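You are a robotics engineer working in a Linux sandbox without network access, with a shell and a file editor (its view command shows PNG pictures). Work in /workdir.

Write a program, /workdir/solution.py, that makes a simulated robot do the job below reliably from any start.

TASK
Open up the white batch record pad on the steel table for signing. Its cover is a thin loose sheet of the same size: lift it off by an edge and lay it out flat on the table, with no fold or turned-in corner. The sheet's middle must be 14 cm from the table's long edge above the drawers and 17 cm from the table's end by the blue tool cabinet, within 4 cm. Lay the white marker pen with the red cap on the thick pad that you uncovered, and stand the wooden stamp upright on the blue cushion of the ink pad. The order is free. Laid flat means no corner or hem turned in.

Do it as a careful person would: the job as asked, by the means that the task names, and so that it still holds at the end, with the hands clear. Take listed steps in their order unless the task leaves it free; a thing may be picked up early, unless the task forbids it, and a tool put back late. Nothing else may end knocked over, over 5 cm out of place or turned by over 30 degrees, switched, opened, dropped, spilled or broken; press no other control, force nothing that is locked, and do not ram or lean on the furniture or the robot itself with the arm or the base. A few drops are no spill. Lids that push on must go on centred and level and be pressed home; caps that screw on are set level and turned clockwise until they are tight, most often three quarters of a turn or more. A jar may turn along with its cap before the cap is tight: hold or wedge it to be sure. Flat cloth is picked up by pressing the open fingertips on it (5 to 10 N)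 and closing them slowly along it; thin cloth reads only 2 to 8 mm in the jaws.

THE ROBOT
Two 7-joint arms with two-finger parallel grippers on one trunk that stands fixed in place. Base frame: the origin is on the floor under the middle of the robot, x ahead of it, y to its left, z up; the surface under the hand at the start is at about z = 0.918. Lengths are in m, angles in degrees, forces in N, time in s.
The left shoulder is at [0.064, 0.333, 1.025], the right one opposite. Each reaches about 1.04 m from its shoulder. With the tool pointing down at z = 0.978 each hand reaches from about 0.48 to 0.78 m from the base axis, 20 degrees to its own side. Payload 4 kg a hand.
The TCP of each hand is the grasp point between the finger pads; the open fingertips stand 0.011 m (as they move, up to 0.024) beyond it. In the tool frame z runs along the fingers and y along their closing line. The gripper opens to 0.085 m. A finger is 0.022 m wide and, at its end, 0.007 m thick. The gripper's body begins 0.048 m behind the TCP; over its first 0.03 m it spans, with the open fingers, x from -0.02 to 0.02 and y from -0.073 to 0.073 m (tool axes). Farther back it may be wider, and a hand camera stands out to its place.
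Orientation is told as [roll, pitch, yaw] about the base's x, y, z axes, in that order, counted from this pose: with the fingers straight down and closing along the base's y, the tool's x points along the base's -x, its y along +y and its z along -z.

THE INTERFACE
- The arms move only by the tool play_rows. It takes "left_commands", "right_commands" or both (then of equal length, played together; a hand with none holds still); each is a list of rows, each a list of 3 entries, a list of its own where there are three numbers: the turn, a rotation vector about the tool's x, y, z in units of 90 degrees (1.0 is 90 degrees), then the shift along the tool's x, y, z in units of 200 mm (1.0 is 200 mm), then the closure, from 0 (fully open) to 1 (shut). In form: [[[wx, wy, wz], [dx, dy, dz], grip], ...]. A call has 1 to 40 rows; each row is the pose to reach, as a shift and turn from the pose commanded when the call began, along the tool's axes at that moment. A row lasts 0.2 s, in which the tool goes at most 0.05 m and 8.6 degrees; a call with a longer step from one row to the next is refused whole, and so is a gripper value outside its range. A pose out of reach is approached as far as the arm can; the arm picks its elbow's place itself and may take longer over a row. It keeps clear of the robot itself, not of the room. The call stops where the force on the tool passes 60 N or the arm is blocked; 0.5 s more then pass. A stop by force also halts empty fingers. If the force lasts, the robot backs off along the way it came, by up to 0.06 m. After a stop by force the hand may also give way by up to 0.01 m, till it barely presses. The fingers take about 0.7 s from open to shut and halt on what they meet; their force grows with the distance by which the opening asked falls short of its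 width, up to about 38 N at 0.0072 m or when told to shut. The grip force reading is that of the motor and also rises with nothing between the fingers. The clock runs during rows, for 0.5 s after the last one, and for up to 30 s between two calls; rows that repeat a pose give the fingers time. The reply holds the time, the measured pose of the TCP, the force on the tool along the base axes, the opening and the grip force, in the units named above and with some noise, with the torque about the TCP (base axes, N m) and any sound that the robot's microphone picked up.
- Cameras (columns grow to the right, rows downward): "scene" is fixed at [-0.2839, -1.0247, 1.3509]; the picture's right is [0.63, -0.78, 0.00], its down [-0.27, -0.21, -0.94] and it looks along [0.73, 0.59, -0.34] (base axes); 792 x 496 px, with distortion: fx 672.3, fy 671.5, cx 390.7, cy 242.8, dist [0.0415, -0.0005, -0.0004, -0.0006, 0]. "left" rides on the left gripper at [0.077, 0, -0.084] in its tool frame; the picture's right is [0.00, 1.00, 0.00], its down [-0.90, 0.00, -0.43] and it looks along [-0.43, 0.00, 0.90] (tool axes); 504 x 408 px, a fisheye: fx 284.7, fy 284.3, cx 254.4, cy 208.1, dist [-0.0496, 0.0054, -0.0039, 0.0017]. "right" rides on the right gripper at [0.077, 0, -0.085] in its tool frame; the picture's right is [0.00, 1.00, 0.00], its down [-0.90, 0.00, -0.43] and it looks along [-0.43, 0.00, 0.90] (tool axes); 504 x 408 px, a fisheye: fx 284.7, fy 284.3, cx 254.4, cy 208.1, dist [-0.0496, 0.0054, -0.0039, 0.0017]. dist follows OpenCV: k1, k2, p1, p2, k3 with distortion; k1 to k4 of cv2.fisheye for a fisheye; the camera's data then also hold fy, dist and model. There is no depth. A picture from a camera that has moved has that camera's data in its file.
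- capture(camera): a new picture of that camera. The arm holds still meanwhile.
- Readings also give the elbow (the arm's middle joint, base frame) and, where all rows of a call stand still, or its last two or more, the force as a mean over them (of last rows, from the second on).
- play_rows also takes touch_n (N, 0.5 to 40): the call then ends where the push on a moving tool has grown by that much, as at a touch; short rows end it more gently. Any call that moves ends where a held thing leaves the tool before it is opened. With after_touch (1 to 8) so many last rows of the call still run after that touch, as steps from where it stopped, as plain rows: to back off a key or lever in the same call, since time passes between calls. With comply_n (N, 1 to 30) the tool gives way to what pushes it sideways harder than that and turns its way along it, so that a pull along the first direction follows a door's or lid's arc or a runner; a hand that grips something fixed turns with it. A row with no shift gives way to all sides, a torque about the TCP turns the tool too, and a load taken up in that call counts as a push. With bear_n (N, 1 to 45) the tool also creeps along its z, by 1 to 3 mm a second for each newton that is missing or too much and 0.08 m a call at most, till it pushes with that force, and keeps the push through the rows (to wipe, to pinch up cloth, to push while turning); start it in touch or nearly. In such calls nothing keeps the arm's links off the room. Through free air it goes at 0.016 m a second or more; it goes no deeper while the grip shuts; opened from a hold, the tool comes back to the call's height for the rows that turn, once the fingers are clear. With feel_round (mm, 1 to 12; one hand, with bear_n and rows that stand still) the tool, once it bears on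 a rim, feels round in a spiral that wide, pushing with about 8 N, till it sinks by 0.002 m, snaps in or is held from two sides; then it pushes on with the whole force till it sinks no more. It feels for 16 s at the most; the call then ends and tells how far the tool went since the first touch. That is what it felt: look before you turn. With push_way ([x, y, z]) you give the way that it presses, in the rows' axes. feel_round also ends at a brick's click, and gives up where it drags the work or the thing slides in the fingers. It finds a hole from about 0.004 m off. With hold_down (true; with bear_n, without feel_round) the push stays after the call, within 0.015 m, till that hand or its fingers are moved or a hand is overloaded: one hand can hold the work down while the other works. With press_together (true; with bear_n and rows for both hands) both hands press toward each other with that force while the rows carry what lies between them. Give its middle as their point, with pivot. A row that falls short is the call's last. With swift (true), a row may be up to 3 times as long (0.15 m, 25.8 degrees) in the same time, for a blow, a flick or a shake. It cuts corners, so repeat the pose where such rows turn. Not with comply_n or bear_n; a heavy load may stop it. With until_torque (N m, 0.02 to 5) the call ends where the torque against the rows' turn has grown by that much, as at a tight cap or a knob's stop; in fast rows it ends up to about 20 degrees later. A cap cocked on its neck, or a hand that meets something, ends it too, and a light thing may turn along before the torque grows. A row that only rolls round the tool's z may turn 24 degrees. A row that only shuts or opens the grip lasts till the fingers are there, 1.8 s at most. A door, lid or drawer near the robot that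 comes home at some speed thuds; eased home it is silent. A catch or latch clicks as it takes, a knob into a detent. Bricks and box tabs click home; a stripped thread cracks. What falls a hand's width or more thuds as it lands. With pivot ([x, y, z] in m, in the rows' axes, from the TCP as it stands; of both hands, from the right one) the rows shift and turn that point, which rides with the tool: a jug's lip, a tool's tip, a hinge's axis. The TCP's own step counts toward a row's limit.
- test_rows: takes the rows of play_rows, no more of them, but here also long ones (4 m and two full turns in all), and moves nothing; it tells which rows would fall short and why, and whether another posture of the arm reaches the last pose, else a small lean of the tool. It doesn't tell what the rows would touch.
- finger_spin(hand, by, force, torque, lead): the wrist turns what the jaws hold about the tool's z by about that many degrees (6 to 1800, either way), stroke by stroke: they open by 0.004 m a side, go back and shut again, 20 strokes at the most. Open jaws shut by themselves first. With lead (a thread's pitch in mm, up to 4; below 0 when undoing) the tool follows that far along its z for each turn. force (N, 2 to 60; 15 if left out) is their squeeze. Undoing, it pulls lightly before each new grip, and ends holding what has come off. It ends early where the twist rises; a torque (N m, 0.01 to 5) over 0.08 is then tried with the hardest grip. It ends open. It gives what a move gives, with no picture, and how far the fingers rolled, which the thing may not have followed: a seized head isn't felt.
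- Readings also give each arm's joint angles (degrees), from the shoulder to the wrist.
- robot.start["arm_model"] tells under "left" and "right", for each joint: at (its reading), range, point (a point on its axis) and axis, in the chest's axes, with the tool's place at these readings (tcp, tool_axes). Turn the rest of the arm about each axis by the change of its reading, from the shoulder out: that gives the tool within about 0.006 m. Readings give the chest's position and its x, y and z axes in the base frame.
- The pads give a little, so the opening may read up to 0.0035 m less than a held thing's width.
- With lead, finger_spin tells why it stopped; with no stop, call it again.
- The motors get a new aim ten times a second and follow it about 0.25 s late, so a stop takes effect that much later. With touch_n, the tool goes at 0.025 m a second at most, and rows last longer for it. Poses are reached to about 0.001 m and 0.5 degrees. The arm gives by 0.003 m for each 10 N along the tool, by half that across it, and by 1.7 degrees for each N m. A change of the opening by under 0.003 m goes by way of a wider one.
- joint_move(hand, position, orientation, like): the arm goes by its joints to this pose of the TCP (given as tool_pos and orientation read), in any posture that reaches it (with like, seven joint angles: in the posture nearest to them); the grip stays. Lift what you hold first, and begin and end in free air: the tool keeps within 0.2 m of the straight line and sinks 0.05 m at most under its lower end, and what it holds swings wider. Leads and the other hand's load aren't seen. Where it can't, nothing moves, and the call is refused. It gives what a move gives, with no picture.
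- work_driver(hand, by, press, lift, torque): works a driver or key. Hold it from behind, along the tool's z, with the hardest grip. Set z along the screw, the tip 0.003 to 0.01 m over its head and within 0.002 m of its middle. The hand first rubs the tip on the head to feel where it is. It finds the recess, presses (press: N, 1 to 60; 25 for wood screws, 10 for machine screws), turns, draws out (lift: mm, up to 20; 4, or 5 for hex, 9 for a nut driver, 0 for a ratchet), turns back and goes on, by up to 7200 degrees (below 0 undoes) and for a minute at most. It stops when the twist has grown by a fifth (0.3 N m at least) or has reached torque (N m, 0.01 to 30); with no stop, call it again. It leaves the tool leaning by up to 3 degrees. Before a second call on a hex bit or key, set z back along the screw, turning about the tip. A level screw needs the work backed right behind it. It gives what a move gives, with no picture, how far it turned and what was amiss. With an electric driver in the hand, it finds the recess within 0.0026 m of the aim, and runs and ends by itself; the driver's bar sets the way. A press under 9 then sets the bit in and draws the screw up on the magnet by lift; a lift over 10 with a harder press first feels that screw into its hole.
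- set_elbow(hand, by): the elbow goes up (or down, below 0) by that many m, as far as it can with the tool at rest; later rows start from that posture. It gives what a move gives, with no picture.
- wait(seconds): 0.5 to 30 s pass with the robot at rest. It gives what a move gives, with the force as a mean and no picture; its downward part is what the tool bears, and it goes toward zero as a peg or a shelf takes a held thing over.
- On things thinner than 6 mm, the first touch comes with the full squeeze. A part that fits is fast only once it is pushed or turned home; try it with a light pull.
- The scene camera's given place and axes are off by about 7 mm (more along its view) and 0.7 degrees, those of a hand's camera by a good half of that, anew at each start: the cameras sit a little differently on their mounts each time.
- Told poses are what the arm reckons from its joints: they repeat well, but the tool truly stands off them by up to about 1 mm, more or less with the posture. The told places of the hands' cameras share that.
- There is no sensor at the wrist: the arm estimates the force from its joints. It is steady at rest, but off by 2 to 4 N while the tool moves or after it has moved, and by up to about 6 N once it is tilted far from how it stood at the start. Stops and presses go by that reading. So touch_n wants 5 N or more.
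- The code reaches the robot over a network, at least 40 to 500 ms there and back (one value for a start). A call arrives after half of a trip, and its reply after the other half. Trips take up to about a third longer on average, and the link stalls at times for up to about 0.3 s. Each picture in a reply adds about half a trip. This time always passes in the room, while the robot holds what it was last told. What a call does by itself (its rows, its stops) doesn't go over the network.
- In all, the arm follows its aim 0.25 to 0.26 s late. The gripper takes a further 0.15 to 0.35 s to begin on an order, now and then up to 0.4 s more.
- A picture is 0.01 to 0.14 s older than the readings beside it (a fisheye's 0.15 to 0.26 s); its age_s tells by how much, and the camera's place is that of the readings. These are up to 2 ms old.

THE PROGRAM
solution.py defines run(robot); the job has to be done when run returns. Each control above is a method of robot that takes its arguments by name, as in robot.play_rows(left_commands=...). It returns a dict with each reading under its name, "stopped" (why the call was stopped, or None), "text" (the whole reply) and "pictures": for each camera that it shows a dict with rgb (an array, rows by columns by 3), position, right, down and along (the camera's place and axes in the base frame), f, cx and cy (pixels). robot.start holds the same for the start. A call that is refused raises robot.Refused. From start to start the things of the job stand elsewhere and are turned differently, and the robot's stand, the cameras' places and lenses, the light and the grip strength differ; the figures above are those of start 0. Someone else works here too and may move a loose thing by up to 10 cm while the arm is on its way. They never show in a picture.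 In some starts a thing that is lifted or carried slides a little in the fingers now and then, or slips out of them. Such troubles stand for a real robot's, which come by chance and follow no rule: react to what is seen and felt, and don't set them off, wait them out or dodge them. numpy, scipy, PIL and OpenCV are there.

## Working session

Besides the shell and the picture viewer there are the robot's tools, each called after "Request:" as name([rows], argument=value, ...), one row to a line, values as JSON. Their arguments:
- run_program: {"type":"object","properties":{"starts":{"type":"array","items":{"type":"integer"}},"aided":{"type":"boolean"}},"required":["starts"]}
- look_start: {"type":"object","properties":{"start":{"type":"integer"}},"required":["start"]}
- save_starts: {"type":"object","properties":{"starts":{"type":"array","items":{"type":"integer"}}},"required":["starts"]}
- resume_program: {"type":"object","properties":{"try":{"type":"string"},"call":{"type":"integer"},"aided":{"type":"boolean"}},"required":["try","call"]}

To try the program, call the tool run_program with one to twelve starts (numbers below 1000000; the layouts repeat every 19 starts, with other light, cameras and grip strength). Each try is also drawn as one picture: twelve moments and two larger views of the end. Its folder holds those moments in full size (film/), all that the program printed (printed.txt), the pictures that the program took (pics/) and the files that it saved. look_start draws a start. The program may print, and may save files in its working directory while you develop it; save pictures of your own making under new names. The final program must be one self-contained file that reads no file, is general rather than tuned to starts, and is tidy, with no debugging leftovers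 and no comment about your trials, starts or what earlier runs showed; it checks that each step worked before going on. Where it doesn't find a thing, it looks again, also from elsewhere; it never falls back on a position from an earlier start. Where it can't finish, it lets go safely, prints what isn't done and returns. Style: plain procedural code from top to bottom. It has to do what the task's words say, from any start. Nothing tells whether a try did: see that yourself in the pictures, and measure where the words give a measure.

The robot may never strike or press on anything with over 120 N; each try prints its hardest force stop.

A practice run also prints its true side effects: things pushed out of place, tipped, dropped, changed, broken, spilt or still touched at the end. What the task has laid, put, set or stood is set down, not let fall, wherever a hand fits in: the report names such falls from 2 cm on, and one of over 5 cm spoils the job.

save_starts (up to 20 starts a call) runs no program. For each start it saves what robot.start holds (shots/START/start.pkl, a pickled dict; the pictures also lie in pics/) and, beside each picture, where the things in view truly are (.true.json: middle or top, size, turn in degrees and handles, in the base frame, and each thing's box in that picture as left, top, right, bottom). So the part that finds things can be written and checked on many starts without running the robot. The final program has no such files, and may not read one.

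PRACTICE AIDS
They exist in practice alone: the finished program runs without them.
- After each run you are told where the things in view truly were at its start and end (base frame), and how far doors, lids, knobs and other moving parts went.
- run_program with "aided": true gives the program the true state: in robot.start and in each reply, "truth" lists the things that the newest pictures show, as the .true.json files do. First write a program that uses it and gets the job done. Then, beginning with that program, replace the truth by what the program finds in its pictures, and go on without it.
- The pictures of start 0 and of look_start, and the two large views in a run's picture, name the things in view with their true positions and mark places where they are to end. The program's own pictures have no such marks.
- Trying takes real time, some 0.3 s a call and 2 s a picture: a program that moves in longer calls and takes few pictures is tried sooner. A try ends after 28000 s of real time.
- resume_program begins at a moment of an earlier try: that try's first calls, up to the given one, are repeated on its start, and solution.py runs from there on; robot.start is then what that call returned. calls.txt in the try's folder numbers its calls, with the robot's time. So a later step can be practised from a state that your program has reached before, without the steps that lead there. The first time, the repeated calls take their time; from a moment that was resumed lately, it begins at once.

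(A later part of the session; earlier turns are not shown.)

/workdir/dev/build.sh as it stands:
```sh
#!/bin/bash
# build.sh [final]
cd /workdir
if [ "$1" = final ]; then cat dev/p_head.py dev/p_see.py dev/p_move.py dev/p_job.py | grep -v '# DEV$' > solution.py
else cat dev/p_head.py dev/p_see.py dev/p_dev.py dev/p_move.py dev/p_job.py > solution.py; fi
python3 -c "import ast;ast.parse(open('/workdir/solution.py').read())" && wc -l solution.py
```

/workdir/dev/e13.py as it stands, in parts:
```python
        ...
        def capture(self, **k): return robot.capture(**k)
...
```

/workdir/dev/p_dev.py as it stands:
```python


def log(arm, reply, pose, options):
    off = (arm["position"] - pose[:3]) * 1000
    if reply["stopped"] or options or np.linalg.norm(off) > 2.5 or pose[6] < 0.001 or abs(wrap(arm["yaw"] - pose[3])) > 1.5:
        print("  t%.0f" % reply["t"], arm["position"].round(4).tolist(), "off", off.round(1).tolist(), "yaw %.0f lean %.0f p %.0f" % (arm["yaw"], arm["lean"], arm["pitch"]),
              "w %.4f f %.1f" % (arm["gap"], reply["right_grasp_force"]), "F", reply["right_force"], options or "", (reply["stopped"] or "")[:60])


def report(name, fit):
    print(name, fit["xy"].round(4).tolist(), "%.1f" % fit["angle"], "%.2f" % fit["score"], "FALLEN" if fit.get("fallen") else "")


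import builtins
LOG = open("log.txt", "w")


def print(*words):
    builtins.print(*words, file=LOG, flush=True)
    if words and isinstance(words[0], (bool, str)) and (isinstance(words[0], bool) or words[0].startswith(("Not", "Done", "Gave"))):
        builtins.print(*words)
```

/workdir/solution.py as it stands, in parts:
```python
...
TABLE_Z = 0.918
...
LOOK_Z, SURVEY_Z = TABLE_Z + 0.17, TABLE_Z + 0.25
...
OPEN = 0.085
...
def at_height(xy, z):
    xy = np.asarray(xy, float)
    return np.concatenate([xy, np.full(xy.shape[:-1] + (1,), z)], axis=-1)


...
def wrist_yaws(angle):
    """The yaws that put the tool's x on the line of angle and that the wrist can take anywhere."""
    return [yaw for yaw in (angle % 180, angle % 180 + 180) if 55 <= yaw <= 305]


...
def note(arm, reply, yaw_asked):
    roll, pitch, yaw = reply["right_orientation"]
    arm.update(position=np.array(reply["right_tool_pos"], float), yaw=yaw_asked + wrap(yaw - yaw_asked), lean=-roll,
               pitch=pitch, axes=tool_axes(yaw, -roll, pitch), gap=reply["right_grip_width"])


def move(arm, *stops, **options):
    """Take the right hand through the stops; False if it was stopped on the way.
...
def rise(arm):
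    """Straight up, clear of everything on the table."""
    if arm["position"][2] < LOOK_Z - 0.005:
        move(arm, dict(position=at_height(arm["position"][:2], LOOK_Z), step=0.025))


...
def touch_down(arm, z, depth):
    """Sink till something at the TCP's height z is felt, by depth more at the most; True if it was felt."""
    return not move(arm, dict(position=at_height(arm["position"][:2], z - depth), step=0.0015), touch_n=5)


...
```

```bash
cd /workdir; cat dev/p_job.py; cat dev/e16.py; cat dev/e15.py
```

```text
# ---------------------------------------------------------------- getting to know the table

def calibrate(arm, cover):
    """Looks at the closed pad from four sides tell how far the camera sits off its given place."""
    for _ in range(3):
        rows, places = [], []
        for yaw, aside in ((270, 0.05), (270, -0.05), (90, -0.05), (90, 0.05)):
            view = look_from(arm, cover["xy"] + [aside, 0], yaw)
            for fit in find_prints(view)[:1]:
                slope = (fit["xy"] - view["position"][:2]) / (view["position"][2] - PAD_Z)
                rows.append(np.hstack([np.eye(2), -np.column_stack([np.eye(2), slope]) @ arm["axes"]]))
                places.append(fit["xy"])
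                angle = fit["angle"]
        if len(places) == 4:
            solution = np.linalg.lstsq(np.vstack(rows), np.hstack(places), rcond=None)[0]
            print("calib", solution.round(4), (1000 * (np.vstack(rows) @ solution - np.hstack(places))).round(1))  # DEV
            if abs(np.vstack(rows) @ solution - np.hstack(places)).max() < 0.003:
                arm["camera_shift"] = solution[2:]
                return dict(xy=solution[:2], angle=angle)
        cover = search(arm, find_prints, "pad", cover)
    raise RuntimeError("the pad was not seen clearly")


def measure_goal(arm, pad):
    """The cover's goal from the table's corner, once two looks agree on it."""
    goals = []
    for shift, height in (((0, -0.13), 0.21), ((-0.03, -0.2), 0.19), ((0.02, -0.17), 0.25), ((-0.04, -0.25), 0.23),
                          ((0.04, -0.1), 0.23), ((0, -0.3), 0.25)):
        goal = find_sheet_goal(look_from(arm, pad["xy"] + shift, 0, TABLE_Z + height), pad)
        print("goal", goal)  # DEV
        if goal is not None:
            for other in goals:
                if apart(goal, other) < 0.012:
                    return dict(xy=(goal["xy"] + other["xy"]) / 2)
            goals.append(goal)
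    raise RuntimeError("the table's corner was not found")


def survey(arm):
    """Park the left hand, sweep the table in a zigzag with the right one and note where everything is."""
    robot = arm["robot"]
    robot.joint_move(hand="left", position=[0.38, 0.30, 1.25], orientation=[0, 0, 30],
                     like=list(robot.start["left_joint angles"]))
    places = [((0.42, 0.50, 0.45)[i % 3], 0.01 - 0.05 * i) for i in range(13)]
    take_posture(arm, places[0], SURVEY_Z)
    views = [look_from(arm, xy, 90, SURVEY_Z) for xy in places]

    def locate(find, name):
        found = best_first([fit for view in views[::2] for fit in find(view)])
        report(name, found[0]) if found else print("no", name)  # DEV
        return found[0] if found else search(arm, find, name)
    cover = calibrate(arm, locate(find_prints, "pad"))
    for view in views:
        view["position"] += tool_axes(90) @ arm["camera_shift"]
    pad = dict(cover, angle=wrap(cover["angle"] + 180))
    scene = dict(cover=cover, lifted=False, pad=pad, goal=measure_goal(arm, pad),
                 cushion=locate(find_cushions, "ink pad"), stamp=locate(find_stamps, "stamp"),
                 marker=locate(find_pens, "marker"))
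    obstacles = find_obstacles(views)
    scene["obstacles"] = obstacles[np.linalg.norm(obstacles[:, :2] - scene["stamp"]["xy"], axis=1) > 0.04]
    return scene


# ---------------------------------------------------------------- the cover

def over_pad(cover, pad):
    offset = cover["xy"] - pad["xy"]
    return abs(offset @ heading(pad["angle"])) < 0.065 and abs(offset @ heading(pad["angle"] + 90)) < 0.045


def find_covers(view, pad):
    """Prints that are not the pad's own, on the pad or on the table."""
    covers = []
    for fit in find_prints(view):
        if not over_pad(fit, pad):
            covers.append(fit_pattern(view, "ink", PRINT, TABLE_Z + 0.001, fit))
        elif abs(wrap(fit["angle"] - pad["angle"])) > 45:
            covers.append(fit)
    return covers


def slide_cover(arm, cover, z, target):
    """Ease the cover along under the shut fingertips till its middle is at the target."""
    contact = z + tip_length(0)
    move(arm, dict(position=at_height(cover["xy"], contact + 0.03), width=0),
         dict(position=at_height(cover["xy"], contact + 0.01), rows=3))
    # A first touch settles the sheet, so that the fingertips then bear on it alone.
    touch_down(arm, contact, 0.008)
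    move(arm, dict(position=arm["position"] + 0.006 * UP, step=0.001))
    if touch_down(arm, contact, 0.008):
        move(arm, dict(rows=2), dict(position=at_height(target, arm["position"][2]), step=0.003), {}, bear_n=3)
    move(arm, dict(position=arm["position"] + 0.02 * UP, step=0.005))
    return dict(cover, xy=target)


def carry_cover(arm, cover, goal):
    """Take the cover by its overhanging edge and lay it out at the goal; False if the edge was missed."""
    facing = wrap(cover["angle"] + 90, 180)
    yaw, ahead = facing + 90, at_height(heading(facing), 0)

    def lower_tip():
        return arm["position"] + arm["axes"] @ [0, arm["width"] / 2, tip_length(arm["width"])]

    def lower_tip_at(place, lean, width, **pace):
        reach = tool_axes(yaw, lean) @ [0, width / 2, tip_length(width)]
        return dict(position=place - reach, yaw=yaw, lean=lean, width=width, **pace)

    # The lower fingertip comes down on the table before the edge, slides under it and raises it a little.
    before = at_height(cover["xy"], TABLE_Z) - (SHEET_SHORT / 2 + 0.006) * ahead
    take_posture(arm, cover["xy"], LOOK_Z)
    move(arm, dict(width=0.02))
    move(arm, lower_tip_at(before + 0.032 * UP, 43, 0.02), lower_tip_at(before + 0.012 * UP, 43, 0.02, rows=3))
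    if move(arm, lower_tip_at(before - 0.003 * UP, 43, 0.02, step=0.001), touch_n=5):
        return False
    move(arm, dict(position=arm["position"] + 0.011 * ahead, step=0.002), touch_n=15)
    move(arm, lower_tip_at(lower_tip() + 0.004 * ahead + 0.004 * UP, 48, 0.02, rows=5), touch_n=15)
    move(arm, dict(width=0))
    if arm["gap"] < 0.004:
        move(arm, dict(position=arm["position"] + 0.003 * ahead + 0.025 * UP, step=0.005))
    if not 0.0002 < arm["gap"] < 0.004:
        move(arm, dict(width=0.02), dict(position=arm["position"] - 0.02 * ahead + 0.005 * UP, rows=4))
        return False

    # The cover hangs clear of the pad on its way; its far edge lands first and the hand backs off as it sinks.
    end = at_height(goal["xy"], TABLE_Z + 0.02) - (SHEET_SHORT / 2 - 0.003) * ahead
    if move(arm, lower_tip_at(lower_tip() + 0.022 * ahead + 0.072 * UP, 55, 0, step=0.008),
            lower_tip_at(end + 0.035 * ahead + 0.095 * UP, 55, 0, step=0.012)):
        move(arm, lower_tip_at(end + 0.005 * ahead + 0.04 * UP, 55, 0, step=0.006),
             lower_tip_at(end, 55, 0, step=0.006), touch_n=10)
    lower = arm["position"] - 0.004 * UP
    move(arm, dict(width=0.008), dict(position=lower, rows=2), dict(position=lower - 0.022 * ahead, rows=4),
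         dict(position=lower - 0.022 * ahead + 0.05 * UP, rows=3))
    return True


def open_pad(arm, scene):
    """Get the cover off the pad and flat on its goal; True once it is seen there."""
    def find(view):
        return find_covers(view, scene["pad"])
    for _ in range(16):
        view = look_from(arm, scene["cover"]["xy"], 90)
        found, expected = find(view), scene["cover"]
        cover = scene["cover"] = found[0] if found else search(arm, find, "cover", expected)
        report("cover", cover)  # DEV
        if not found or apart(cover, expected) > 0.02:
            continue
        if scene["lifted"] and not over_pad(cover, scene["pad"]):
            if apart(cover, scene["goal"]) < 0.012:
                return True
            scene["cover"] = slide_cover(arm, cover, TABLE_Z, scene["goal"]["xy"])
            continue
        facing, overhang = wrap(cover["angle"] + 90, 180), measure_overhang(view, cover)
        print("overhang", overhang)  # DEV
        if overhang is None:
            scene["pad"] = dict(cover, angle=wrap(cover["angle"] + 180))
            target = cover["xy"] - OVERHANG * heading(facing) - ASIDE * heading(facing + 90)
            scene["cover"] = slide_cover(arm, cover, PAD_Z, target)
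        elif abs(overhang - OVERHANG) > 0.004:
            scene["cover"] = slide_cover(arm, cover, PAD_Z, cover["xy"] + (overhang - OVERHANG) * heading(facing))
        elif carry_cover(arm, cover, scene["goal"]):
            scene.update(cover=scene["goal"], lifted=True)
    return False


# ---------------------------------------------------------------- the stamp and the marker

# How a thing is taken: its half length and thickness, the TCP's height over its foot for the last
# look and for the grip, the opening on the way in, and the shifts along it that the grip may have.
STAMP = dict(name="stamp", find=find_stamps, half=0.031, thickness=0.031, glance=0.125, hold=0.062,
             opening=0.055, shifts=(0,))
MARKER = dict(name="marker", find=find_pens, half=0.068, thickness=0.018, glance=0.09, hold=0.026,
              opening=0.034, shifts=(0, -0.012, 0.012, -0.024, 0.024, -0.034, 0.034))


def hand_boxes(width):
    """Fingers, links, knuckles and camera in the tool's axes: least x, greatest x, half y, greatest z."""
    return [(-0.011, 0.011, width / 2 + 0.008, 0.024), (-0.02, 0.02, width / 2 + 0.031, -0.018),
            (-0.03, 0.03, 0.07, -0.05), (-0.06, 0.10, 0.04, -0.065)]


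def crowding(obstacles, position, yaw, boxes):
    """0 if every obstacle is well clear of the boxes; it grows as they come near or inside."""
    x, y, z = ((obstacles - position) @ tool_axes(yaw)).T
    gaps = [np.max([least - x, x - most, abs(y) - half, z - lowest], axis=0) for least, most, half, lowest in boxes]
    return float((np.maximum(0.01 - np.min(gaps, axis=0), 0) ** 2).sum() * 1e4)


def obstacles_for(scene, kind):
    """What stands in the way of this thing: for the marker, the stamp does too."""
    if kind is STAMP:
        return scene["obstacles"]
    stamp = grid(scene["stamp"]["xy"], 0, (0.02, 0.02), 0.004).reshape(-1, 2)
    return np.vstack([scene["obstacles"], at_height(stamp, CUSHION_Z + KNOB_HEIGHT + KNOB_RADIUS)])


def plan_grasp(arm, scene, kind):
    """The grip across the thing that leaves the hand room, as near to its middle as may be."""
    thing, obstacles, grasps = scene[kind["name"]], obstacles_for(scene, kind), []
    for yaw in wrist_yaws(thing["angle"]):
        for shift in kind["shifts"]:
            position = at_height(thing["xy"] + shift * heading(thing["angle"]), TABLE_Z + kind["hold"])
            cost = crowding(obstacles, position, yaw, hand_boxes(kind["opening"])) + 100 * abs(shift)
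            grasps.append(dict(position=position, yaw=yaw, score=-cost - abs(yaw - arm["yaw"]) / 200))
    return best_first(grasps)[0]


def holds(arm, kind):
    return abs(arm["gap"] - kind["thickness"]) < 0.006


def let_go(arm, kind):
    """Open the fingers and draw them straight up."""
    move(arm, dict(width=kind["opening"]))
    move(arm, dict(position=arm["position"] + 0.04 * UP, step=0.012))
    rise(arm)


def pick_up(arm, scene, kind):
    """Take the thing, looking at it twice on the way down; True if it is in the fingers."""
    name, find = kind["name"], kind["find"]
    rise(arm)
    for z, width in ((LOOK_Z, OPEN), (TABLE_Z + kind["glance"], kind["opening"])):
        grasp = plan_grasp(arm, scene, kind)
        move(arm, dict(position=at_height(grasp["position"][:2], z), yaw=grasp["yaw"], lean=0, width=width), {})
        found, expected = find(look(arm)), scene[name]
        scene[name] = found[0] if found else search(arm, find, name, expected)
        report(name + ("" if found else " searched"), scene[name])  # DEV
        if not found or apart(scene[name], expected) > 0.02:
            return False
    grasp = plan_grasp(arm, scene, kind)
    print("grasp", grasp)  # DEV
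    if abs(grasp["yaw"] - arm["yaw"]) > 15:
        return False
    move(arm, dict(position=grasp["position"] + 0.045 * UP, yaw=grasp["yaw"], rows=2))
    if not move(arm, dict(position=grasp["position"], step=0.004), touch_n=6):
        move(arm, dict(position=arm["position"] + 0.002 * UP))
    if np.linalg.norm(arm["position"] - grasp["position"]) < 0.022:
        move(arm, dict(width=0), {})
        if holds(arm, kind):
            return True
    let_go(arm, kind)
    return False


def plan_carry(first, last, boxes, obstacles):
    """Stops between two poses (x, y, z, yaw), as low and as straight as the obstacles allow."""
    middle, side = (first + last) / 2, np.array([first[1] - last[1], last[0] - first[0], 0, 0])
    ways = []
    for lift in (0.03, 0.075, 0.12):
        for bow in (0, -0.2, 0.2, -0.4, 0.4):
            for yaw in (middle[3], first[3], last[3]):
                stops = np.array([first, middle + bow * side, last])
                stops[:, 2], stops[1, 3] = first[2] + lift, yaw
                if stops[1, 0] >= min(first[0], last[0]):
                    poses = np.vstack([np.linspace(a, b, 8) for a, b in zip(stops, stops[1:])])
                    cost = max(crowding(obstacles, pose[:3], pose[3], boxes) for pose in poses)
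                    ways.append(dict(stops=stops, score=-cost - 300 * lift - 5 * abs(bow)))
    print("carry", best_first(ways)[0]["stops"].round(3).tolist(), best_first(ways)[0]["score"])  # DEV
    return [dict(position=stop[:3], yaw=stop[3], step=0.015) for stop in best_first(ways)[0]["stops"]]


def bring(arm, scene, kind, target, z, still_there):
    """Carry the thing in hand to the target and set it down there, lined up with it."""
    thing = scene[kind["name"]]
    offset = (thing["xy"] - arm["position"][:2]) @ arm["axes"][:2, 0]
    yaw = min(wrist_yaws(target["angle"]), key=lambda yaw: abs(yaw - arm["yaw"]))
    first = np.array([*arm["position"], arm["yaw"]])
    last = np.array([*(target["xy"] + offset * heading(yaw)), z + kind["hold"], yaw])
    load = (offset - kind["half"], offset + kind["half"], kind["thickness"] / 2, kind["hold"])
    stops = plan_carry(first, last, hand_boxes(kind["thickness"]) + [load], obstacles_for(scene, kind))
    for leg in (stops[:1], stops[1:]):
        move(arm, *leg, {})
        if not holds(arm, kind):
            scene[kind["name"]] = dict(thing, xy=arm["position"][:2])
            return
    if still_there(look(arm)):
        scene[kind["name"]] = dict(target)
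    else:
        move(arm, *stops[::-1], {})
        last = first
    for _ in range(2):
        if touch_down(arm, last[2], 0.01) and arm["position"][2] < last[2] + 0.004:
            break
    let_go(arm, kind)


def stand_stamp(arm, scene):
    """Get the stamp to stand on the cushion; True once it is seen there."""
    def check_cushion(view):
        fit = fit_pattern(view, "blue", CUSHION, CUSHION_Z, scene["cushion"], "bare")
        report("cushion", fit)  # DEV
        return fit if fit["score"] > 0.75 and apart(fit, scene["cushion"]) < 0.012 else None
    for _ in range(10):
        view = look_from(arm, scene["cushion"]["xy"], wrist_yaws(scene["cushion"]["angle"])[0])
        cushion = scene["cushion"] = check_cushion(view) or search(arm, find_cushions, "ink pad", scene["cushion"])
        for stamp in find_stamps(view, CUSHION_Z):
            report("stamp", stamp)  # DEV
            if apart(stamp, cushion) < 0.012:
                return True
        if pick_up(arm, scene, STAMP):
            bring(arm, scene, STAMP, cushion, CUSHION_Z, check_cushion)
    return False


def lay_marker(arm, scene):
    """Get the marker to lie on the open pad; True once it is seen there."""
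    def check_pad(view):
        fit = fit_pattern(view, "ink", PRINT, PAD_Z, scene["pad"], "bare")
        report("pad", fit)  # DEV
        return fit if fit["score"] > 0.72 and apart(fit, scene["pad"]) < 0.015 else None

    def find_pads(view):
        return [fit for fit in find_prints(view) if apart(fit, scene["cover"]) > 0.05]
    for _ in range(10):
        view = look_from(arm, scene["pad"]["xy"], 90)
        pad = scene["pad"] = check_pad(view) or search(arm, find_pads, "pad", scene["pad"])
        for marker in find_pens(view, PAD_Z):
            report("marker", marker)  # DEV
            if apart(marker, pad) < 0.025 and scene["marker"].get("laid"):
                return True
        if pick_up(arm, scene, MARKER):
            bring(arm, scene, MARKER, dict(pad, laid=True), PAD_Z, check_pad)
    return False


# ---------------------------------------------------------------- the job

def clear_hand(arm):
    """Set down whatever is still in the fingers and take the hand up."""
    if arm["width"] == 0 and arm["gap"] > 0.0002:
        touch_down(arm, TABLE_Z, 0)
        move(arm, dict(width=min(arm["gap"] + 0.016, OPEN)))
    rise(arm)


def attempt(arm, step, *arguments):
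    """The step's result, or None, with the hand clear, if it had to be given up."""
    try:
        return step(arm, *arguments)
    except (RuntimeError, arm["robot"].Refused) as trouble:
        print(f"Gave up a step: {trouble}")
        clear_hand(arm)
        return None


def run(robot):
    arm = dict(robot=robot, width=OPEN, camera_shift=np.zeros(3))
    note(arm, robot.start, 0)
    scene = attempt(arm, survey)
    opened = stamped = laid = False
    # The second round finds each thing in its place, or puts it right.
    for _ in range(2 if scene else 0):
        opened = attempt(arm, open_pad, scene)
        stamped = attempt(arm, stand_stamp, scene)
        laid = opened and attempt(arm, lay_marker, scene)
    clear_hand(arm)
    for done, words in ((opened, "the cover lies flat in its place"), (stamped, "the stamp stands on the cushion"),
                        (laid, "the marker lies on the open pad")):
        print(f"{'Done' if done else 'Not done'}: {words}")

def run(robot):
    print = builtins.print
    arm = dict(robot=robot, width=0, camera_shift=np.zeros(3))
    note(arm, robot.start, 150)
    for xy, yaw, z in (((0.5, -0.39), 150, LOOK_Z), ((0.59, -0.39), 120, LOOK_Z), ((0.59, -0.39), 120, TABLE_Z + 0.1), ((0.59, -0.39), 270, SURVEY_Z)):
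        print(find_stamps(look_from(arm, xy, yaw, z)))
    for xy in ((0.32, -0.38), (0.32, -0.27), (0.33, -0.04), (0.33, 0.05), (0.42, -0.2), (0.51, -0.21), (0.48, -0.1), (0.55, -0.3)):
        move(arm, dict(position=at_height(xy, TABLE_Z + 0.13), yaw=265), {})
        for yaw in (250, 265, 280):
            rows = []
            for p, z in [(0, 0.1), (20, 0.1), (40, 0.1), (60, 0.1), (78, 0.1), (78, 0.075)]:
                turn = Rotation.from_matrix(arm["axes"].T @ tool_axes(yaw, 0, p)).as_rotvec(degrees=True) / 90
                rows.append([turn.tolist(), ((at_height(xy, TABLE_Z + z) - arm["position"]) @ arm["axes"] / 0.2).tolist(), 0.0])
            print(xy, yaw, robot.test_rows(right_commands=rows)["text"][:230].replace("\n", " "))

def run(robot):
    print = builtins.print
    arm = dict(robot=robot, width=OPEN, camera_shift=np.zeros(3))
    note(arm, robot.start)
    def truth(name="rubber stamp"):
        r = robot.capture(camera="right")
        t = [t for t in r["truth"] if t["name"] == name]
        return t[0] if t else None
    A, B = np.array([0.58, -0.30]), np.array([0.43, -0.42])
    rise(arm)
    for i in range(N):
        t = truth()
        if t is None or t["tilt"] > 5:
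            print("end", t); return
        xy = np.array(t["centre"][:2]); yaw = min(wrist_yaws(t["yaw"]), key=lambda y: abs(y - 180))
        move(arm, dict(position=at_height(xy, LOOK_Z), yaw=yaw, width=0.055), dict(position=at_height(xy, TABLE_Z + HOLD), step=0.015), {})
        move(arm, dict(width=0), {})
        g0 = arm["gap"]
        to = A if np.linalg.norm(xy - A) > np.linalg.norm(xy - B) else B
        ok1 = move(arm, dict(position=at_height(xy, TABLE_Z + HOLD + LIFT), step=0.015), {}); g1 = arm["gap"]
        ok2 = ok1 and move(arm, dict(position=at_height(to, TABLE_Z + HOLD + LIFT), yaw=150 + 20 * (i % 4), step=0.015), {}); g2 = arm["gap"]
        t = truth()
        print(i, ok1, ok2, g0, g1, g2, t and ((np.array(t["centre"]) - arm["position"]) * 1000).round(0), t and t["tilt"])
        if arm["gap"] > 0.003:
            touch_down(arm, TABLE_Z + HOLD, 0.005)
            move(arm, dict(width=0.055))
        rise(arm)
        move(arm, dict(width=OPEN))
```

Request:
resume_program(try="027_start18", call=81, aided=true)

```text
start 18: the program ran to its end; ended at 199 s after 41 calls; force stops 0; side effects: stamp was dropped, not set down; rubber stamp was let fall 10 cm into its place; picture: runs/028_start18/film.png
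truly, at the start (base frame, m): batch record sheet middle [0.37, -0.58, 0.925], its own corners [[0.318, -0.506, 0.925], [0.318, -0.654, 0.925], [0.423, -0.654, 0.925], [0.423, -0.506, 0.925]], 100% lying open; steel table top [0.47, -0.07, 0.918], turned 0.0 degrees; marker pen middle [0.275, -0.414, 0.927], turned -127.0 degrees; batch record pad middle [0.37, -0.58, 0.921], turned 90.0 degrees; rubber stamp middle [0.6, -0.324, 0.957], turned -147.0 degrees; ink pad top [0.321, -0.268, 0.932], turned -22.0 degrees; gold cap middle [0.571, 0.03, 1.007], turned -75.0 degrees; gold cap middle [0.56, -0.09, 1.007], turned -103.0 degrees; reject bottle middle [0.571, 0.03, 0.964], turned -75.0 degrees; start button middle [0.557, -0.465, 0.982], slid to -0.0 (shut 0.0, open 0.004); sample bottle middle [0.56, -0.09, 0.964], turned -103.0 degrees; gold cap middle [0.659, -0.021, 1.007], turned -75.0 degrees; gold cap middle [0.58, 0.159, 1.007], turned -99.0 degrees; ink pad middle [0.335, -0.234, 0.926], turned -22.0 degrees; stop button middle [0.557, -0.53, 0.982], slid to -0.0 (shut 0.0, open 0.004); gold cap middle [0.671, 0.109, 1.007], turned -108.0 degrees
truly, at the end (base frame, m): batch record sheet middle [0.37, -0.796, 0.919], its own corners [[0.318, -0.722, 0.919], [0.318, -0.87, 0.922], [0.423, -0.87, 0.918], [0.423, -0.722, 0.918]], 100% lying open; steel table top [0.47, -0.07, 0.918], turned 0.0 degrees; marker pen middle [0.275, -0.414, 0.927], turned -127.0 degrees; batch record pad middle [0.37, -0.58, 0.921], turned 90.0 degrees; rubber stamp middle [0.49, -0.376, 0.957], turned 134.0 degrees; ink pad top [0.321, -0.268, 0.932], turned -22.0 degrees; start button middle [0.557, -0.465, 0.982], slid to -0.0 (shut 0.0, open 0.004); speed dial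 middle [0.645, -0.475, 0.986], turned to 45.0 degrees (shut 0.0, open 90.0); gold cap middle [0.56, -0.09, 1.007], turned -103.0 degrees; sample bottle middle [0.56, -0.09, 0.964], turned -103.0 degrees; stop button middle [0.557, -0.53, 0.982], slid to -0.0 (shut 0.0, open 0.004); ink pad middle [0.335, -0.234, 0.926], turned -22.0 degrees; direction switch middle [0.645, -0.565, 0.986], turned to 0.0 degrees (shut 0.0, open 90.0); jog button middle [0.557, -0.595, 0.982], slid to -0.0 (shut 0.0, open 0.004); gold cap middle [0.659, -0.021, 1.007], turned -75.0 degrees; gold cap middle [0.562, 0.271, 1.007], turned -114.0 degrees
truly, parts that move: start button slides from 0 (shut) to 4 (open) mm: -0 at the start, -0 to -0 on the way, -0 at the end; stop button slides from 0 (shut) to 4 (open) mm: -0 at the start, -0 to -0 on the way, -0 at the end; speed dial turns from 0 (shut) to 90 (open) degrees: 45 at the start, 45 to 45 on the way, 45 at the end; direction switch turns from 0 (shut) to 90 (open) degrees: 0 at the start, 0 to 0 on the way, 0 at the end; stop gate turns from 0 (shut) to 90 (open) degrees: 0 at the start, 0 to 0 on the way, 0 at the end; jog button slides from 0 (shut) to 4 (open) mm: -0 at the start, -0 to -0 on the way, -0 at the end; counter reset button slides from 0 (shut) to 4 (open) mm: -0 at the start, -0 to -0 on the way, -0 at the end; right table drawer slides from 0 (shut) to 300 (open) mm: 0 at the start, 0 to 0 on the way, 0 at the end
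[{'xy': array([ 0.48751799, -0.3761669 ]), 'angle': np.float64(135.5407698349004), 'score': np.float64(0.9796119928359985), 'fallen': False}]
[]
[]
[{'xy': array([ 0.48782934, -0.3771301 ]), 'angle': np.float64(135.22078628046074), 'score': np.float64(0.9700955152511597), 'fallen': False}]
(0.32, -0.38) 250 every row is in reach
(0.32, -0.38) 265 every row is in reach
(0.32, -0.38) 280 every row is in reach
(0.32, -0.27) 250 every row is in reach
(0.32, -0.27) 265 every row is in reach
(0.32, -0.27) 280 every row is in reach
(0.33, -0.04) 250 right hand would fall short: row 5, 6 (row 5: joint 4 at its end (1 is at the shoulder); short by 0.001 m and 18.0 degrees; no clear posture reaches the last pose from here; it does with the tool turned by [1.0, 3.0, 15.0] degrees
(0.33, -0.04) 265 every row is in reach
(0.33, -0.04) 280 every row is in reach
(0.33, 0.05) 250 right hand would fall short: row 5, 6 (row 5: joint 4 at its end (1 is at the shoulder); short by 0.001 m and 11.0 degrees; no clear posture reaches the last pose from here; it does with the tool turned by [1.0, 3.0, 15.0] degrees
(0.33, 0.05) 265 every row is in reach
(0.33, 0.05) 280 every row is in reach
(0.42, -0.2) 250 every row is in reach
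(0.42, -0.2) 265 every row is in reach
(0.42, -0.2) 280 every row is in reach
(0.51, -0.21) 250 every row is in reach
(0.51, -0.21) 265 every row is in reach
(0.51, -0.21) 280 every row is in reach
(0.48, -0.1) 250 every row is in reach
(0.48, -0.1) 265 every row is in reach
(0.48, -0.1) 280 every row is in reach
(0.55, -0.3) 250 every row is in reach
(0.55, -0.3) 265 every row is in reach
(0.55, -0.3) 280 every row is in reach
```

View /workdir/runs/028_start18/film.png

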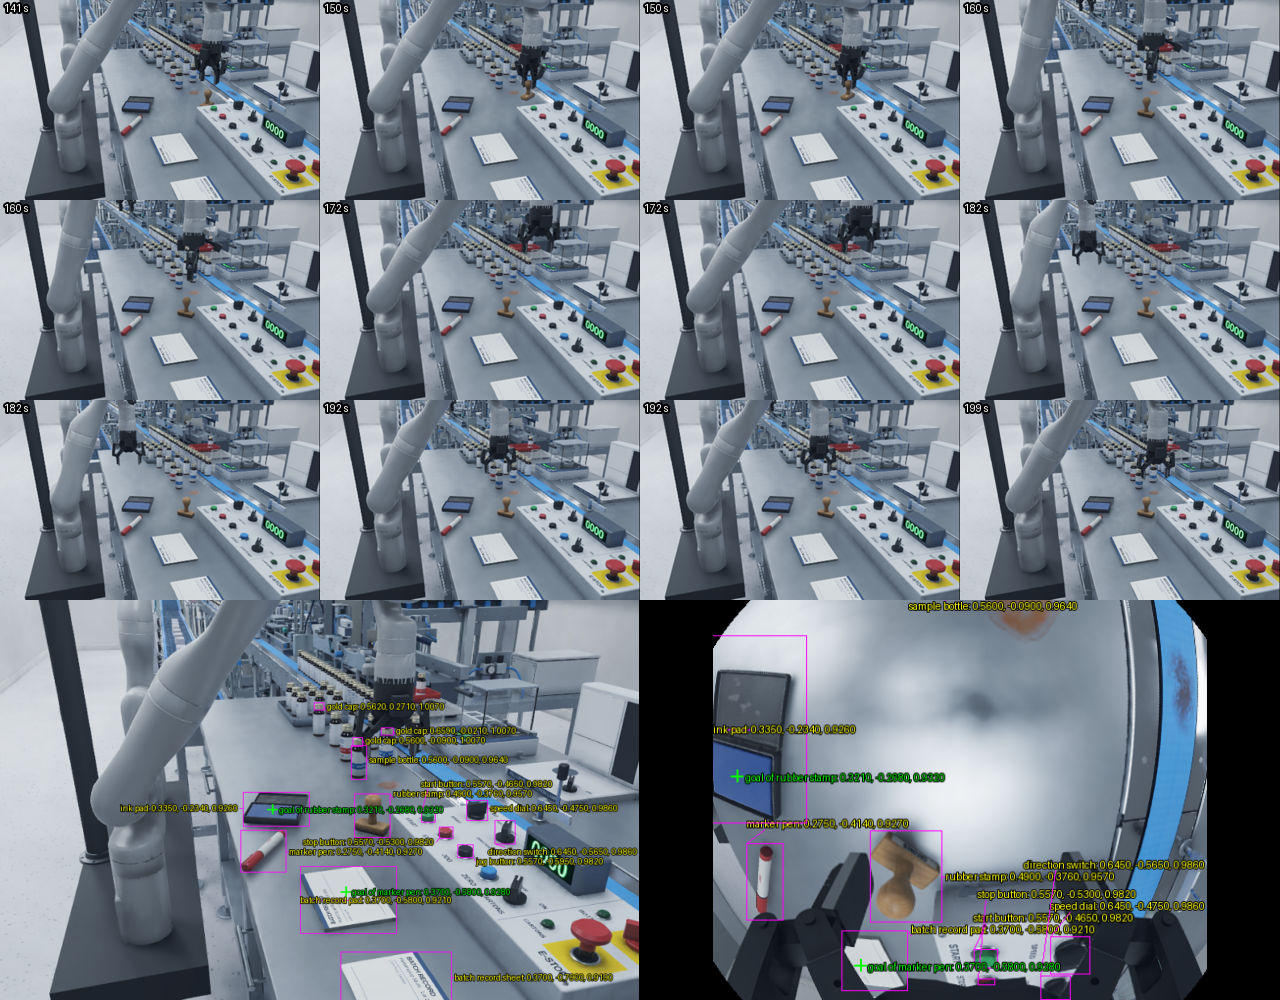

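```bash
cd /workdir; ls runs/027_start18 runs/028_start18 runs/027_start18/pics runs/028_start18/pics; sed -n 66,100p runs/027_start18/calls.txt | cut -c1-250; echo; sed -n 78,90p runs/028_start18/calls.txt | cut -c1-250; cat runs/027_start18/printed.txt; cat runs/027_start18/log.txt; head -5 runs/028_start18/log.txt
```

```text
runs/027_start18:
calls.txt
film
film.png
log.txt
pics
printed.txt
solution.py

runs/027_start18/pics:
089_right.json
089_right.png
092_right.json
092_right.png
098_right.json
098_right.png
101_right.json
101_right.png

runs/028_start18:
calls.txt
film
film.png
log.txt
pics
printed.txt
solution.py

runs/028_start18/pics:
102_right.json
102_right.png
105_right.json
105_right.png
107_right.json
107_right.png
109_right.json
109_right.png
113_right.json
113_right.png
66 135.9 s play_rows
67 136.2 s capture
68 139.3 s play_rows
69 139.7 s capture
70 141.5 s play_rows
71 141.8 s capture
72 143.3 s play_rows
73 143.7 s capture
74 146.5 s play_rows
75 148.2 s play_rows
76 149.9 s play_rows
77 152.6 s play_rows
78 153.0 s capture
79 154.6 s play_rows
80 156.1 s play_rows
81 156.4 s capture

78 154.3 s capture
79 155.9 s play_rows
80 157.4 s play_rows
81 157.8 s capture
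82 159.6 s play_rows
83 159.9 s capture
84 162.3 s play_rows
85 162.6 s capture
86 164.9 s play_rows
87 165.3 s capture
88 166.9 s play_rows
89 172.1 s play_rows
90 172.5 s capture
0 True False 0.0312 0.0312 0.0 [ 86.   0. -92.] 89
end {'name': 'rubber stamp', 'centre': [0.587, -0.38, 0.934], 'size': [0.062, 0.032, 0.078], 'yaw': -149.0, 'tilt': 89, 'foot_top_z': [0.917, 0.95], 'handles': [[0.598, -0.399, 0.934]]}
  t148 [0.6, -0.324, 0.9865] off [0.0, 0.4, 0.9] yaw 213 lean 0 w 0.0312 f 35.2 F [0.6, -0.8, 2.4]  
  t150 [0.6002, -0.3236, 1.0256] off [0.2, 0.4, -0.4] yaw 213 lean -0 w 0.0312 f 34.7 F [-1.3, -2.2, 0.7]  
  t153 [0.5012, -0.38, 1.0255] off [71.2, 40.0, -0.5] yaw 176 lean 0 w 0.0000 f 27.3 F [1.0, -1.8, 1.2]  stopped in row 10 (right hand): the held thing left the tool
  t155 [0.5017, -0.3787, 1.0877] off [0.5, 1.3, -0.3] yaw 176 lean 0 w 0.0000 f 27.9 F [-0.1, -2.1, 2.5]  
```

```bash
cd /workdir
cat > dev/e17.py <<'E'

def run(robot):
    print = builtins.print
    arm = dict(robot=robot, width=OPEN, camera_shift=np.zeros(3))
    note(arm, robot.start, 200)
    def truth(name="rubber stamp"):
        r = robot.capture(camera="right")
        t = [t for t in r["truth"] if t["name"] == name]
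        return t[0] if t else None
    A, B = np.array([0.58, -0.30]), np.array([0.43, -0.42])
    rise(arm)
    for i in range(N):
        t = truth()
        if t is None or t["tilt"] > 5:
            print("end", t); return
        xy = np.array(t["centre"][:2]); yaw = min(wrist_yaws(t["yaw"]), key=lambda y: abs(y - 180))
        move(arm, dict(position=at_height(xy, LOOK_Z), yaw=yaw, width=0.055), dict(position=at_height(xy, TABLE_Z + HOLD), step=0.015), {})
        move(arm, dict(width=GRIP), {})
        g0 = arm["gap"]
        to = A if np.linalg.norm(xy - A) > np.linalg.norm(xy - B) else B
        ok1 = move(arm, dict(position=at_height(xy, TABLE_Z + HOLD + LIFT), step=0.015), {}); g1 = arm["gap"]
        ok2 = ok1 and move(arm, dict(position=at_height(to, TABLE_Z + HOLD + LIFT), yaw=150 + 20 * (i % 4), step=0.015), {}); g2 = arm["gap"]
        t = truth()
        print(i, ok1, ok2, g0, g1, g2, t and ((np.array(t["centre"]) - arm["position"]) * 1000).round(0), t and t["tilt"])
        if ok2:
            touch_down(arm, TABLE_Z + HOLD, 0.005)
            move(arm, dict(width=0.055))
        rise(arm)
        move(arm, dict(width=OPEN))
E
dev/build.sh; (echo "N, HOLD, LIFT, GRIP = 10, 0.062, 0.03, 0.029"; cat dev/e17.py) >> solution.py; grep -n "stamp\|stopped" runs/026_start18/log.txt | head -30;  sed -n '/^stamp/,$p' runs/026_start12/log.txt | cut -c1-200 | sed -n 1,200p | grep -n -A8 "^grasp" | head -60
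```

```text
838 solution.py
6:stamp [0.599, -0.3238] 32.5 0.98
11:  t81 [0.3692, -0.5806, 0.9501] off [0.5, 0.1, 9.4] yaw 90 lean 0 w 0.0000 f 28.4 F [0.1, -1.0, 2.9] {'touch_n': 5} stopped in row 9 (right hand): the force on the tool changed
13:  t86 [0.3693, -0.5801, 0.95] off [0.1, 0.2, 9.3] yaw 90 lean 0 w 0.0000 f 28.0 F [1.2, -1.0, 2.5] {'touch_n': 5} stopped in row 7 (right hand): the force on the tool changed
19:  t105 [0.2871, -0.6109, 0.9462] off [0.2, -0.4, 6.9] yaw 90 lean 43 w 0.0196 f 0.0 F [1.1, -3.1, 0.4] {'touch_n': 5} stopped in row 11 (right hand): the force on the tool change
28:stamp [0.5986, -0.3247] 33.0 0.98
29:stamp [0.598, -0.325] 33.1 0.97
35:  t153 [0.4721, -0.3001, 1.0088] off [150.8, -31.4, -1.1] yaw 188 lean -0 w 0.0000 f 26.9 F [1.0, 0.7, 1.6]  stopped in row 11 (right hand): the held thing left the tool
38:stamp [0.536, -0.3068] -178.0 0.96
40:stamp [0.5353, -0.3077] 3.2 0.97
41:stamp [0.5356, -0.3074] 2.6 0.96
49:  t186 [0.3216, -0.2691, 0.9941] off [0.3, 0.2, 10.1] yaw 158 lean -0 w 0.0312 f 34.6 F [0.7, -0.6, 1.7] {'touch_n': 5} stopped in row 14 (right hand): the force on the tool change
51:stamp [0.3217, -0.2699] -21.7 0.94
62:  t222 [0.3702, -0.5811, 0.9524] off [0.4, -0.9, 11.4] yaw 270 lean 0 w 0.0165 f 34.8 F [0.6, 1.1, 1.5] {'touch_n': 5} stopped in row 17 (right hand): the force on the tool change
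67:stamp [0.3214, -0.2699] 158.5 0.94
71:Done: the stamp stands on the cushion
25:grasp {'position': array([ 0.34617351, -0.32966147,  0.98      ]), 'yaw': np.float64(213.58401038751595), 'score': np.float64(-0.0045799480624202716)}
26-  t149 [0.3459, -0.329, 0.9795] off [-0.3, 0.7, -0.5] yaw 214 lean -0 w 0.0551 f 0.1 F [-0.8, -0.5, 2.0] {'touch_n': 6} 
27-  t151 [0.3467, -0.329, 0.98] off [0.8, 0.0, 0.5] yaw 214 lean -0 w 0.0313 f 27.6 F [-1.7, -0.1, 1.7]  
28-carry [[0.347, -0.329, 1.01, 213.5], [0.345, -0.182, 1.01, 237.978], [0.343, -0.035, 1.01, 262.457]] -9.0
29-  t152 [0.3457, -0.3297, 1.0102] off [-1.0, -0.7, 0.2] yaw 214 lean -0 w 0.0259 f 27.5 F [-1.4, 1.4, 1.6]  
30-  t157 [0.3441, -0.0349, 1.0099] off [0.8, 0.3, -0.1] yaw 262 lean 0 w 0.0259 f 27.7 F [-0.2, -0.9, 4.3]  
31-cushion [0.3301, 0.05] 91.4 0.98
32-  t163 [0.3467, -0.329, 1.01] off [0.0, 0.0, 0.0] yaw 214 lean 0 w 0.0259 f 28.1 F [-1.0, 3.0, 2.2]  
33-  t165 [0.3464, -0.3289, 1.01] off [-0.3, 0.1, 40.0] yaw 213 lean -0 w 0.0259 f 27.8 F [-0.5, 0.9, 1.1] {'touch_n': 5} stopped in row 3 (right hand): the force on the tool changed
--
38:grasp {'position': array([ 0.34686762, -0.32861365,  0.98      ]), 'yaw': np.float64(221.5677061972648), 'score': np.float64(-0.0008385309863240309)}
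39-  t190 [0.3474, -0.329, 0.98] off [0.5, -0.4, 0.0] yaw 221 lean 0 w 0.0548 f 0.0 F [-0.2, 2.9, 2.5] {'touch_n': 6} 
40-  t191 [0.3474, -0.3289, 0.9802] off [0.0, 0.1, 0.2] yaw 221 lean 0 w 0.0313 f 27.6 F [-0.1, 2.6, 2.4]  
41-carry [[0.347, -0.329, 1.01, 221.4], [0.339, -0.14, 1.01, 246.439], [0.331, 0.05, 1.01, 271.477]] -9.0
42-  t193 [0.3473, -0.329, 1.0108] off [-0.1, -0.1, 0.6] yaw 221 lean -0 w 0.0313 f 27.6 F [0.1, 1.1, 1.7]  
43-  t196 [0.3431, -0.2327, 1.0096] off [12.5, -282.4, -0.6] yaw 234 lean 0 w 0.0000 f 21.2 F [-1.6, 0.7, 1.7]  stopped in row 8 (right hand): the held thing left the tool;
44-  t197 [0.3431, -0.2336, 1.0889] off [0.0, -0.9, 0.9] yaw 234 lean 0 w 0.0000 f 21.3 F [-0.7, 0.8, 0.8]  
45-cushion [0.3305, 0.0498] 91.6 0.97
46-stamp [0.3343, -0.2724] 60.5 0.97
--
50:grasp {'position': array([ 0.33497236, -0.27278541,  0.98      ]), 'yaw': np.float64(60.82004051909024), 'score': np.float64(-0.008100202595451194)}
51-  t224 [0.3353, -0.2729, 0.9798] off [0.3, -0.1, -0.2] yaw 61 lean -0 w 0.0551 f 0.1 F [0.6, 0.6, 1.3] {'touch_n': 6} 
52-  t225 [0.3354, -0.2729, 0.9803] off [0.1, 0.0, 0.5] yaw 61 lean 0 w 0.0313 f 28.0 F [0.8, 0.4, 1.1]  
53-carry [[0.335, -0.273, 1.01, 60.9], [0.333, -0.112, 1.01, 76.181], [0.33, 0.05, 1.01, 91.462]] -9.0
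54-  t227 [0.3352, -0.273, 1.01] off [-0.2, -0.1, -0.3] yaw 61 lean -0 w 0.0313 f 27.5 F [-0.1, 1.6, -0.8]  
55-  t232 [0.33, 0.0499, 1.0106] off [-0.2, 0.2, 0.3] yaw 91 lean 0 w 0.0313 f 27.7 F [0.0, 0.3, 2.8]  
56-cushion [0.33, 0.0494] 91.3 0.98
57-  t237 [0.3305, 0.05, 0.9945] off [0.5, 0.1, 10.5] yaw 91 lean -0 w 0.0313 f 27.9 F [-0.9, 1.5, 3.3] {'touch_n': 5} stopped in row 14 (right hand): the force on the tool change
58-cushion [0.3303, 0.0493] 91.4 0.97
--
64:grasp {'position': array([ 0.43198195, -0.35681561,  0.944     ]), 'yaw': np.float64(94.01054623220807), 'score': np.float64(-0.0009472688389596584)}
65-  t260 [0.4317, -0.3569, 0.9442] off [-0.3, -0.1, 0.2] yaw 94 lean -0 w 0.0335 f 0.1 F [-0.9, 1.6, 1.7] {'touch_n': 6} 
66-  t262 [0.4317, -0.3567, 0.9442] off [0.0, 0.2, 0.0] yaw 94 lean 0 w 0.0167 f 27.2 F [-1.5, 0.7, 1.3]  
67-carry [[0.432, -0.357, 0.974, 94.2], [0.402, -0.468, 0.974, 91.855], [0.372, -0.579, 0.974, 89.51]] -9.0
68-  t263 [0.4314, -0.3571, 0.9744] off [-0.3, -0.4, 0.2] yaw 94 lean -0 w 0.0167 f 27.9 F [-1.3, 1.6, 0.0]  
69-  t268 [0.3712, -0.5789, 0.9738] off [-0.7, 0.1, -0.4] yaw 89 lean 0 w 0.0167 f 27.8 F [-2.3, 0.7, 3.2]  
70-pad [0.3716, -0.5792] 89.9 0.88
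71-  t273 [0.3714, -0.5786, 0.9514] off [0.2, 0.3, 10.4] yaw 89 lean 0 w 0.0165 f 28.3 F [-1.4, 2.4, 4.9] {'touch_n': 5} stopped in row 17 (right hand): the force on the tool change
72-pad [0.372, -0.5798] 89.5 0.88
```

Request:
resume_program(try="026_start18", call=71, aided=true)

```text
start 18: the program ran to its end; ended at 343 s after 99 calls; force stops 0; side effects: none; picture: runs/029_start18/film.png
truly, at the start (base frame, m): batch record sheet middle [0.37, -0.58, 0.925], its own corners [[0.318, -0.506, 0.925], [0.318, -0.654, 0.925], [0.423, -0.654, 0.925], [0.423, -0.506, 0.925]], 100% lying open; steel table top [0.47, -0.07, 0.918], turned 0.0 degrees; marker pen middle [0.275, -0.414, 0.927], turned -127.0 degrees; batch record pad middle [0.37, -0.58, 0.921], turned 90.0 degrees; rubber stamp middle [0.6, -0.324, 0.957], turned -147.0 degrees; ink pad top [0.321, -0.268, 0.932], turned -22.0 degrees; gold cap middle [0.571, 0.03, 1.007], turned -75.0 degrees; gold cap middle [0.56, -0.09, 1.007], turned -103.0 degrees; reject bottle middle [0.571, 0.03, 0.964], turned -75.0 degrees; start button middle [0.557, -0.465, 0.982], slid to -0.0 (shut 0.0, open 0.004); sample bottle middle [0.56, -0.09, 0.964], turned -103.0 degrees; gold cap middle [0.659, -0.021, 1.007], turned -75.0 degrees; gold cap middle [0.58, 0.159, 1.007], turned -99.0 degrees; ink pad middle [0.335, -0.234, 0.926], turned -22.0 degrees; stop button middle [0.557, -0.53, 0.982], slid to -0.0 (shut 0.0, open 0.004); gold cap middle [0.671, 0.109, 1.007], turned -108.0 degrees
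truly, at the end (base frame, m): batch record sheet middle [0.37, -0.796, 0.919], its own corners [[0.318, -0.722, 0.919], [0.318, -0.87, 0.922], [0.423, -0.87, 0.918], [0.423, -0.722, 0.918]], 100% lying open; steel table top [0.47, -0.07, 0.918], turned 0.0 degrees; marker pen middle [0.275, -0.414, 0.927], turned -127.0 degrees; batch record pad middle [0.37, -0.58, 0.921], turned 90.0 degrees; rubber stamp middle [0.43, -0.42, 0.957], turned 172.0 degrees; ink pad top [0.321, -0.268, 0.932], turned -22.0 degrees; start button middle [0.557, -0.465, 0.982], slid to -0.0 (shut 0.0, open 0.004); stop button middle [0.557, -0.53, 0.982], slid to -0.0 (shut 0.0, open 0.004); jog button middle [0.557, -0.595, 0.982], slid to -0.0 (shut 0.0, open 0.004); speed dial middle [0.645, -0.475, 0.986], turned to 45.0 degrees (shut 0.0, open 90.0); ink pad middle [0.335, -0.234, 0.926], turned -22.0 degrees; direction switch middle [0.645, -0.565, 0.986], turned to 0.0 degrees (shut 0.0, open 90.0); counter reset button middle [0.557, -0.66, 0.982], slid to -0.0 (shut 0.0, open 0.004); gold cap middle [0.562, 0.271, 1.007], turned -114.0 degrees; gold cap middle [0.546, 0.421, 1.011], turned -89.0 degrees; right table drawer middle [0.382, -0.5, 0.761], slid to 0.0 (shut 0.0, open 0.3)
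truly, parts that move: start button slides from 0 (shut) to 4 (open) mm: -0 at the start, -0 to -0 on the way, -0 at the end; stop button slides from 0 (shut) to 4 (open) mm: -0 at the start, -0 to -0 on the way, -0 at the end; speed dial turns from 0 (shut) to 90 (open) degrees: 45 at the start, 45 to 45 on the way, 45 at the end; direction switch turns from 0 (shut) to 90 (open) degrees: 0 at the start, 0 to 0 on the way, 0 at the end; stop gate turns from 0 (shut) to 90 (open) degrees: 0 at the start, 0 to 0 on the way, 0 at the end; jog button slides from 0 (shut) to 4 (open) mm: -0 at the start, -0 to -0 on the way, -0 at the end; right table drawer slides from 0 (shut) to 300 (open) mm: 0 at the start, 0 to 0 on the way, 0 at the end; counter reset button slides from 0 (shut) to 4 (open) mm: -0 at the start, -0 to -0 on the way, -0 at the end
0 True True 0.0312 0.0312 0.0312 [  0.   1. -23.] 1
1 True True 0.0312 0.0312 0.0312 [  0.   0. -23.] 1
2 True True 0.0312 0.0312 0.0312 [  1.   0. -23.] 0
3 True True 0.0312 0.0312 0.0312 [ -0.  -1. -22.] 0
4 True True 0.0312 0.0312 0.0312 [ -1.  -2. -38.] 7
5 True True 0.0312 0.0312 0.0312 [ -0.  -2. -39.] 5
6 True True 0.0312 0.0312 0.0312 [ -0.   0. -23.] 0
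7 True True 0.0312 0.0312 0.0312 [ -0.   0. -23.] 0
8 True False 0.0312 0.0312 0.0293 [ 45.  31. -53.] 0
9 True True 0.0312 0.0312 0.0312 [ -0.   1. -25.] 1
```

```bash
cd /workdir
dev/build.sh; (echo "N, HOLD, LIFT, GRIP = 12, 0.062, 0.03, 0.0"; cat dev/e17.py) >> solution.py; tail -5 solution.py; grep -n "w 0.03" runs/029_start18/log.txt | head -5
```

```text
838 solution.py
        if ok2:
            touch_down(arm, TABLE_Z + HOLD, 0.005)
            move(arm, dict(width=0.055))
        rise(arm)
        move(arm, dict(width=OPEN))
1:  t160 [0.4302, -0.4207, 0.9798] off [0.4, -0.1, 4.8] yaw 150 lean 0 p 0 w 0.0312 f 3.8 F [0.5, -1.7, 2.0] {'touch_n': 5} stopped in row 23 (right hand): the force on the tool change
2:  t181 [0.5806, -0.2998, 0.9797] off [0.7, 0.2, 4.7] yaw 170 lean -0 p -0 w 0.0312 f 3.3 F [-0.2, 0.8, 0.8] {'touch_n': 5} stopped in row 23 (right hand): the force on the tool change
3:  t202 [0.4306, -0.4206, 0.9799] off [0.7, -0.4, 4.9] yaw 190 lean 0 p 0 w 0.0312 f 3.4 F [0.4, 0.6, 1.1] {'touch_n': 5} stopped in row 23 (right hand): the force on the tool change
4:  t223 [0.5804, -0.2995, 0.9799] off [0.0, -0.1, 4.9] yaw 210 lean 0 p 0 w 0.0312 f 3.3 F [0.7, -1.5, 1.9] {'touch_n': 5} stopped in row 23 (right hand): the force on the tool change
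5:  t242 [0.4296, -0.42, 0.9963] off [-0.2, 0.3, 21.3] yaw 150 lean 0 p 0 w 0.0312 f 3.8 F [-0.3, -1.3, 2.1] {'touch_n': 5} stopped in row 12 (right hand): the force on the tool change
```

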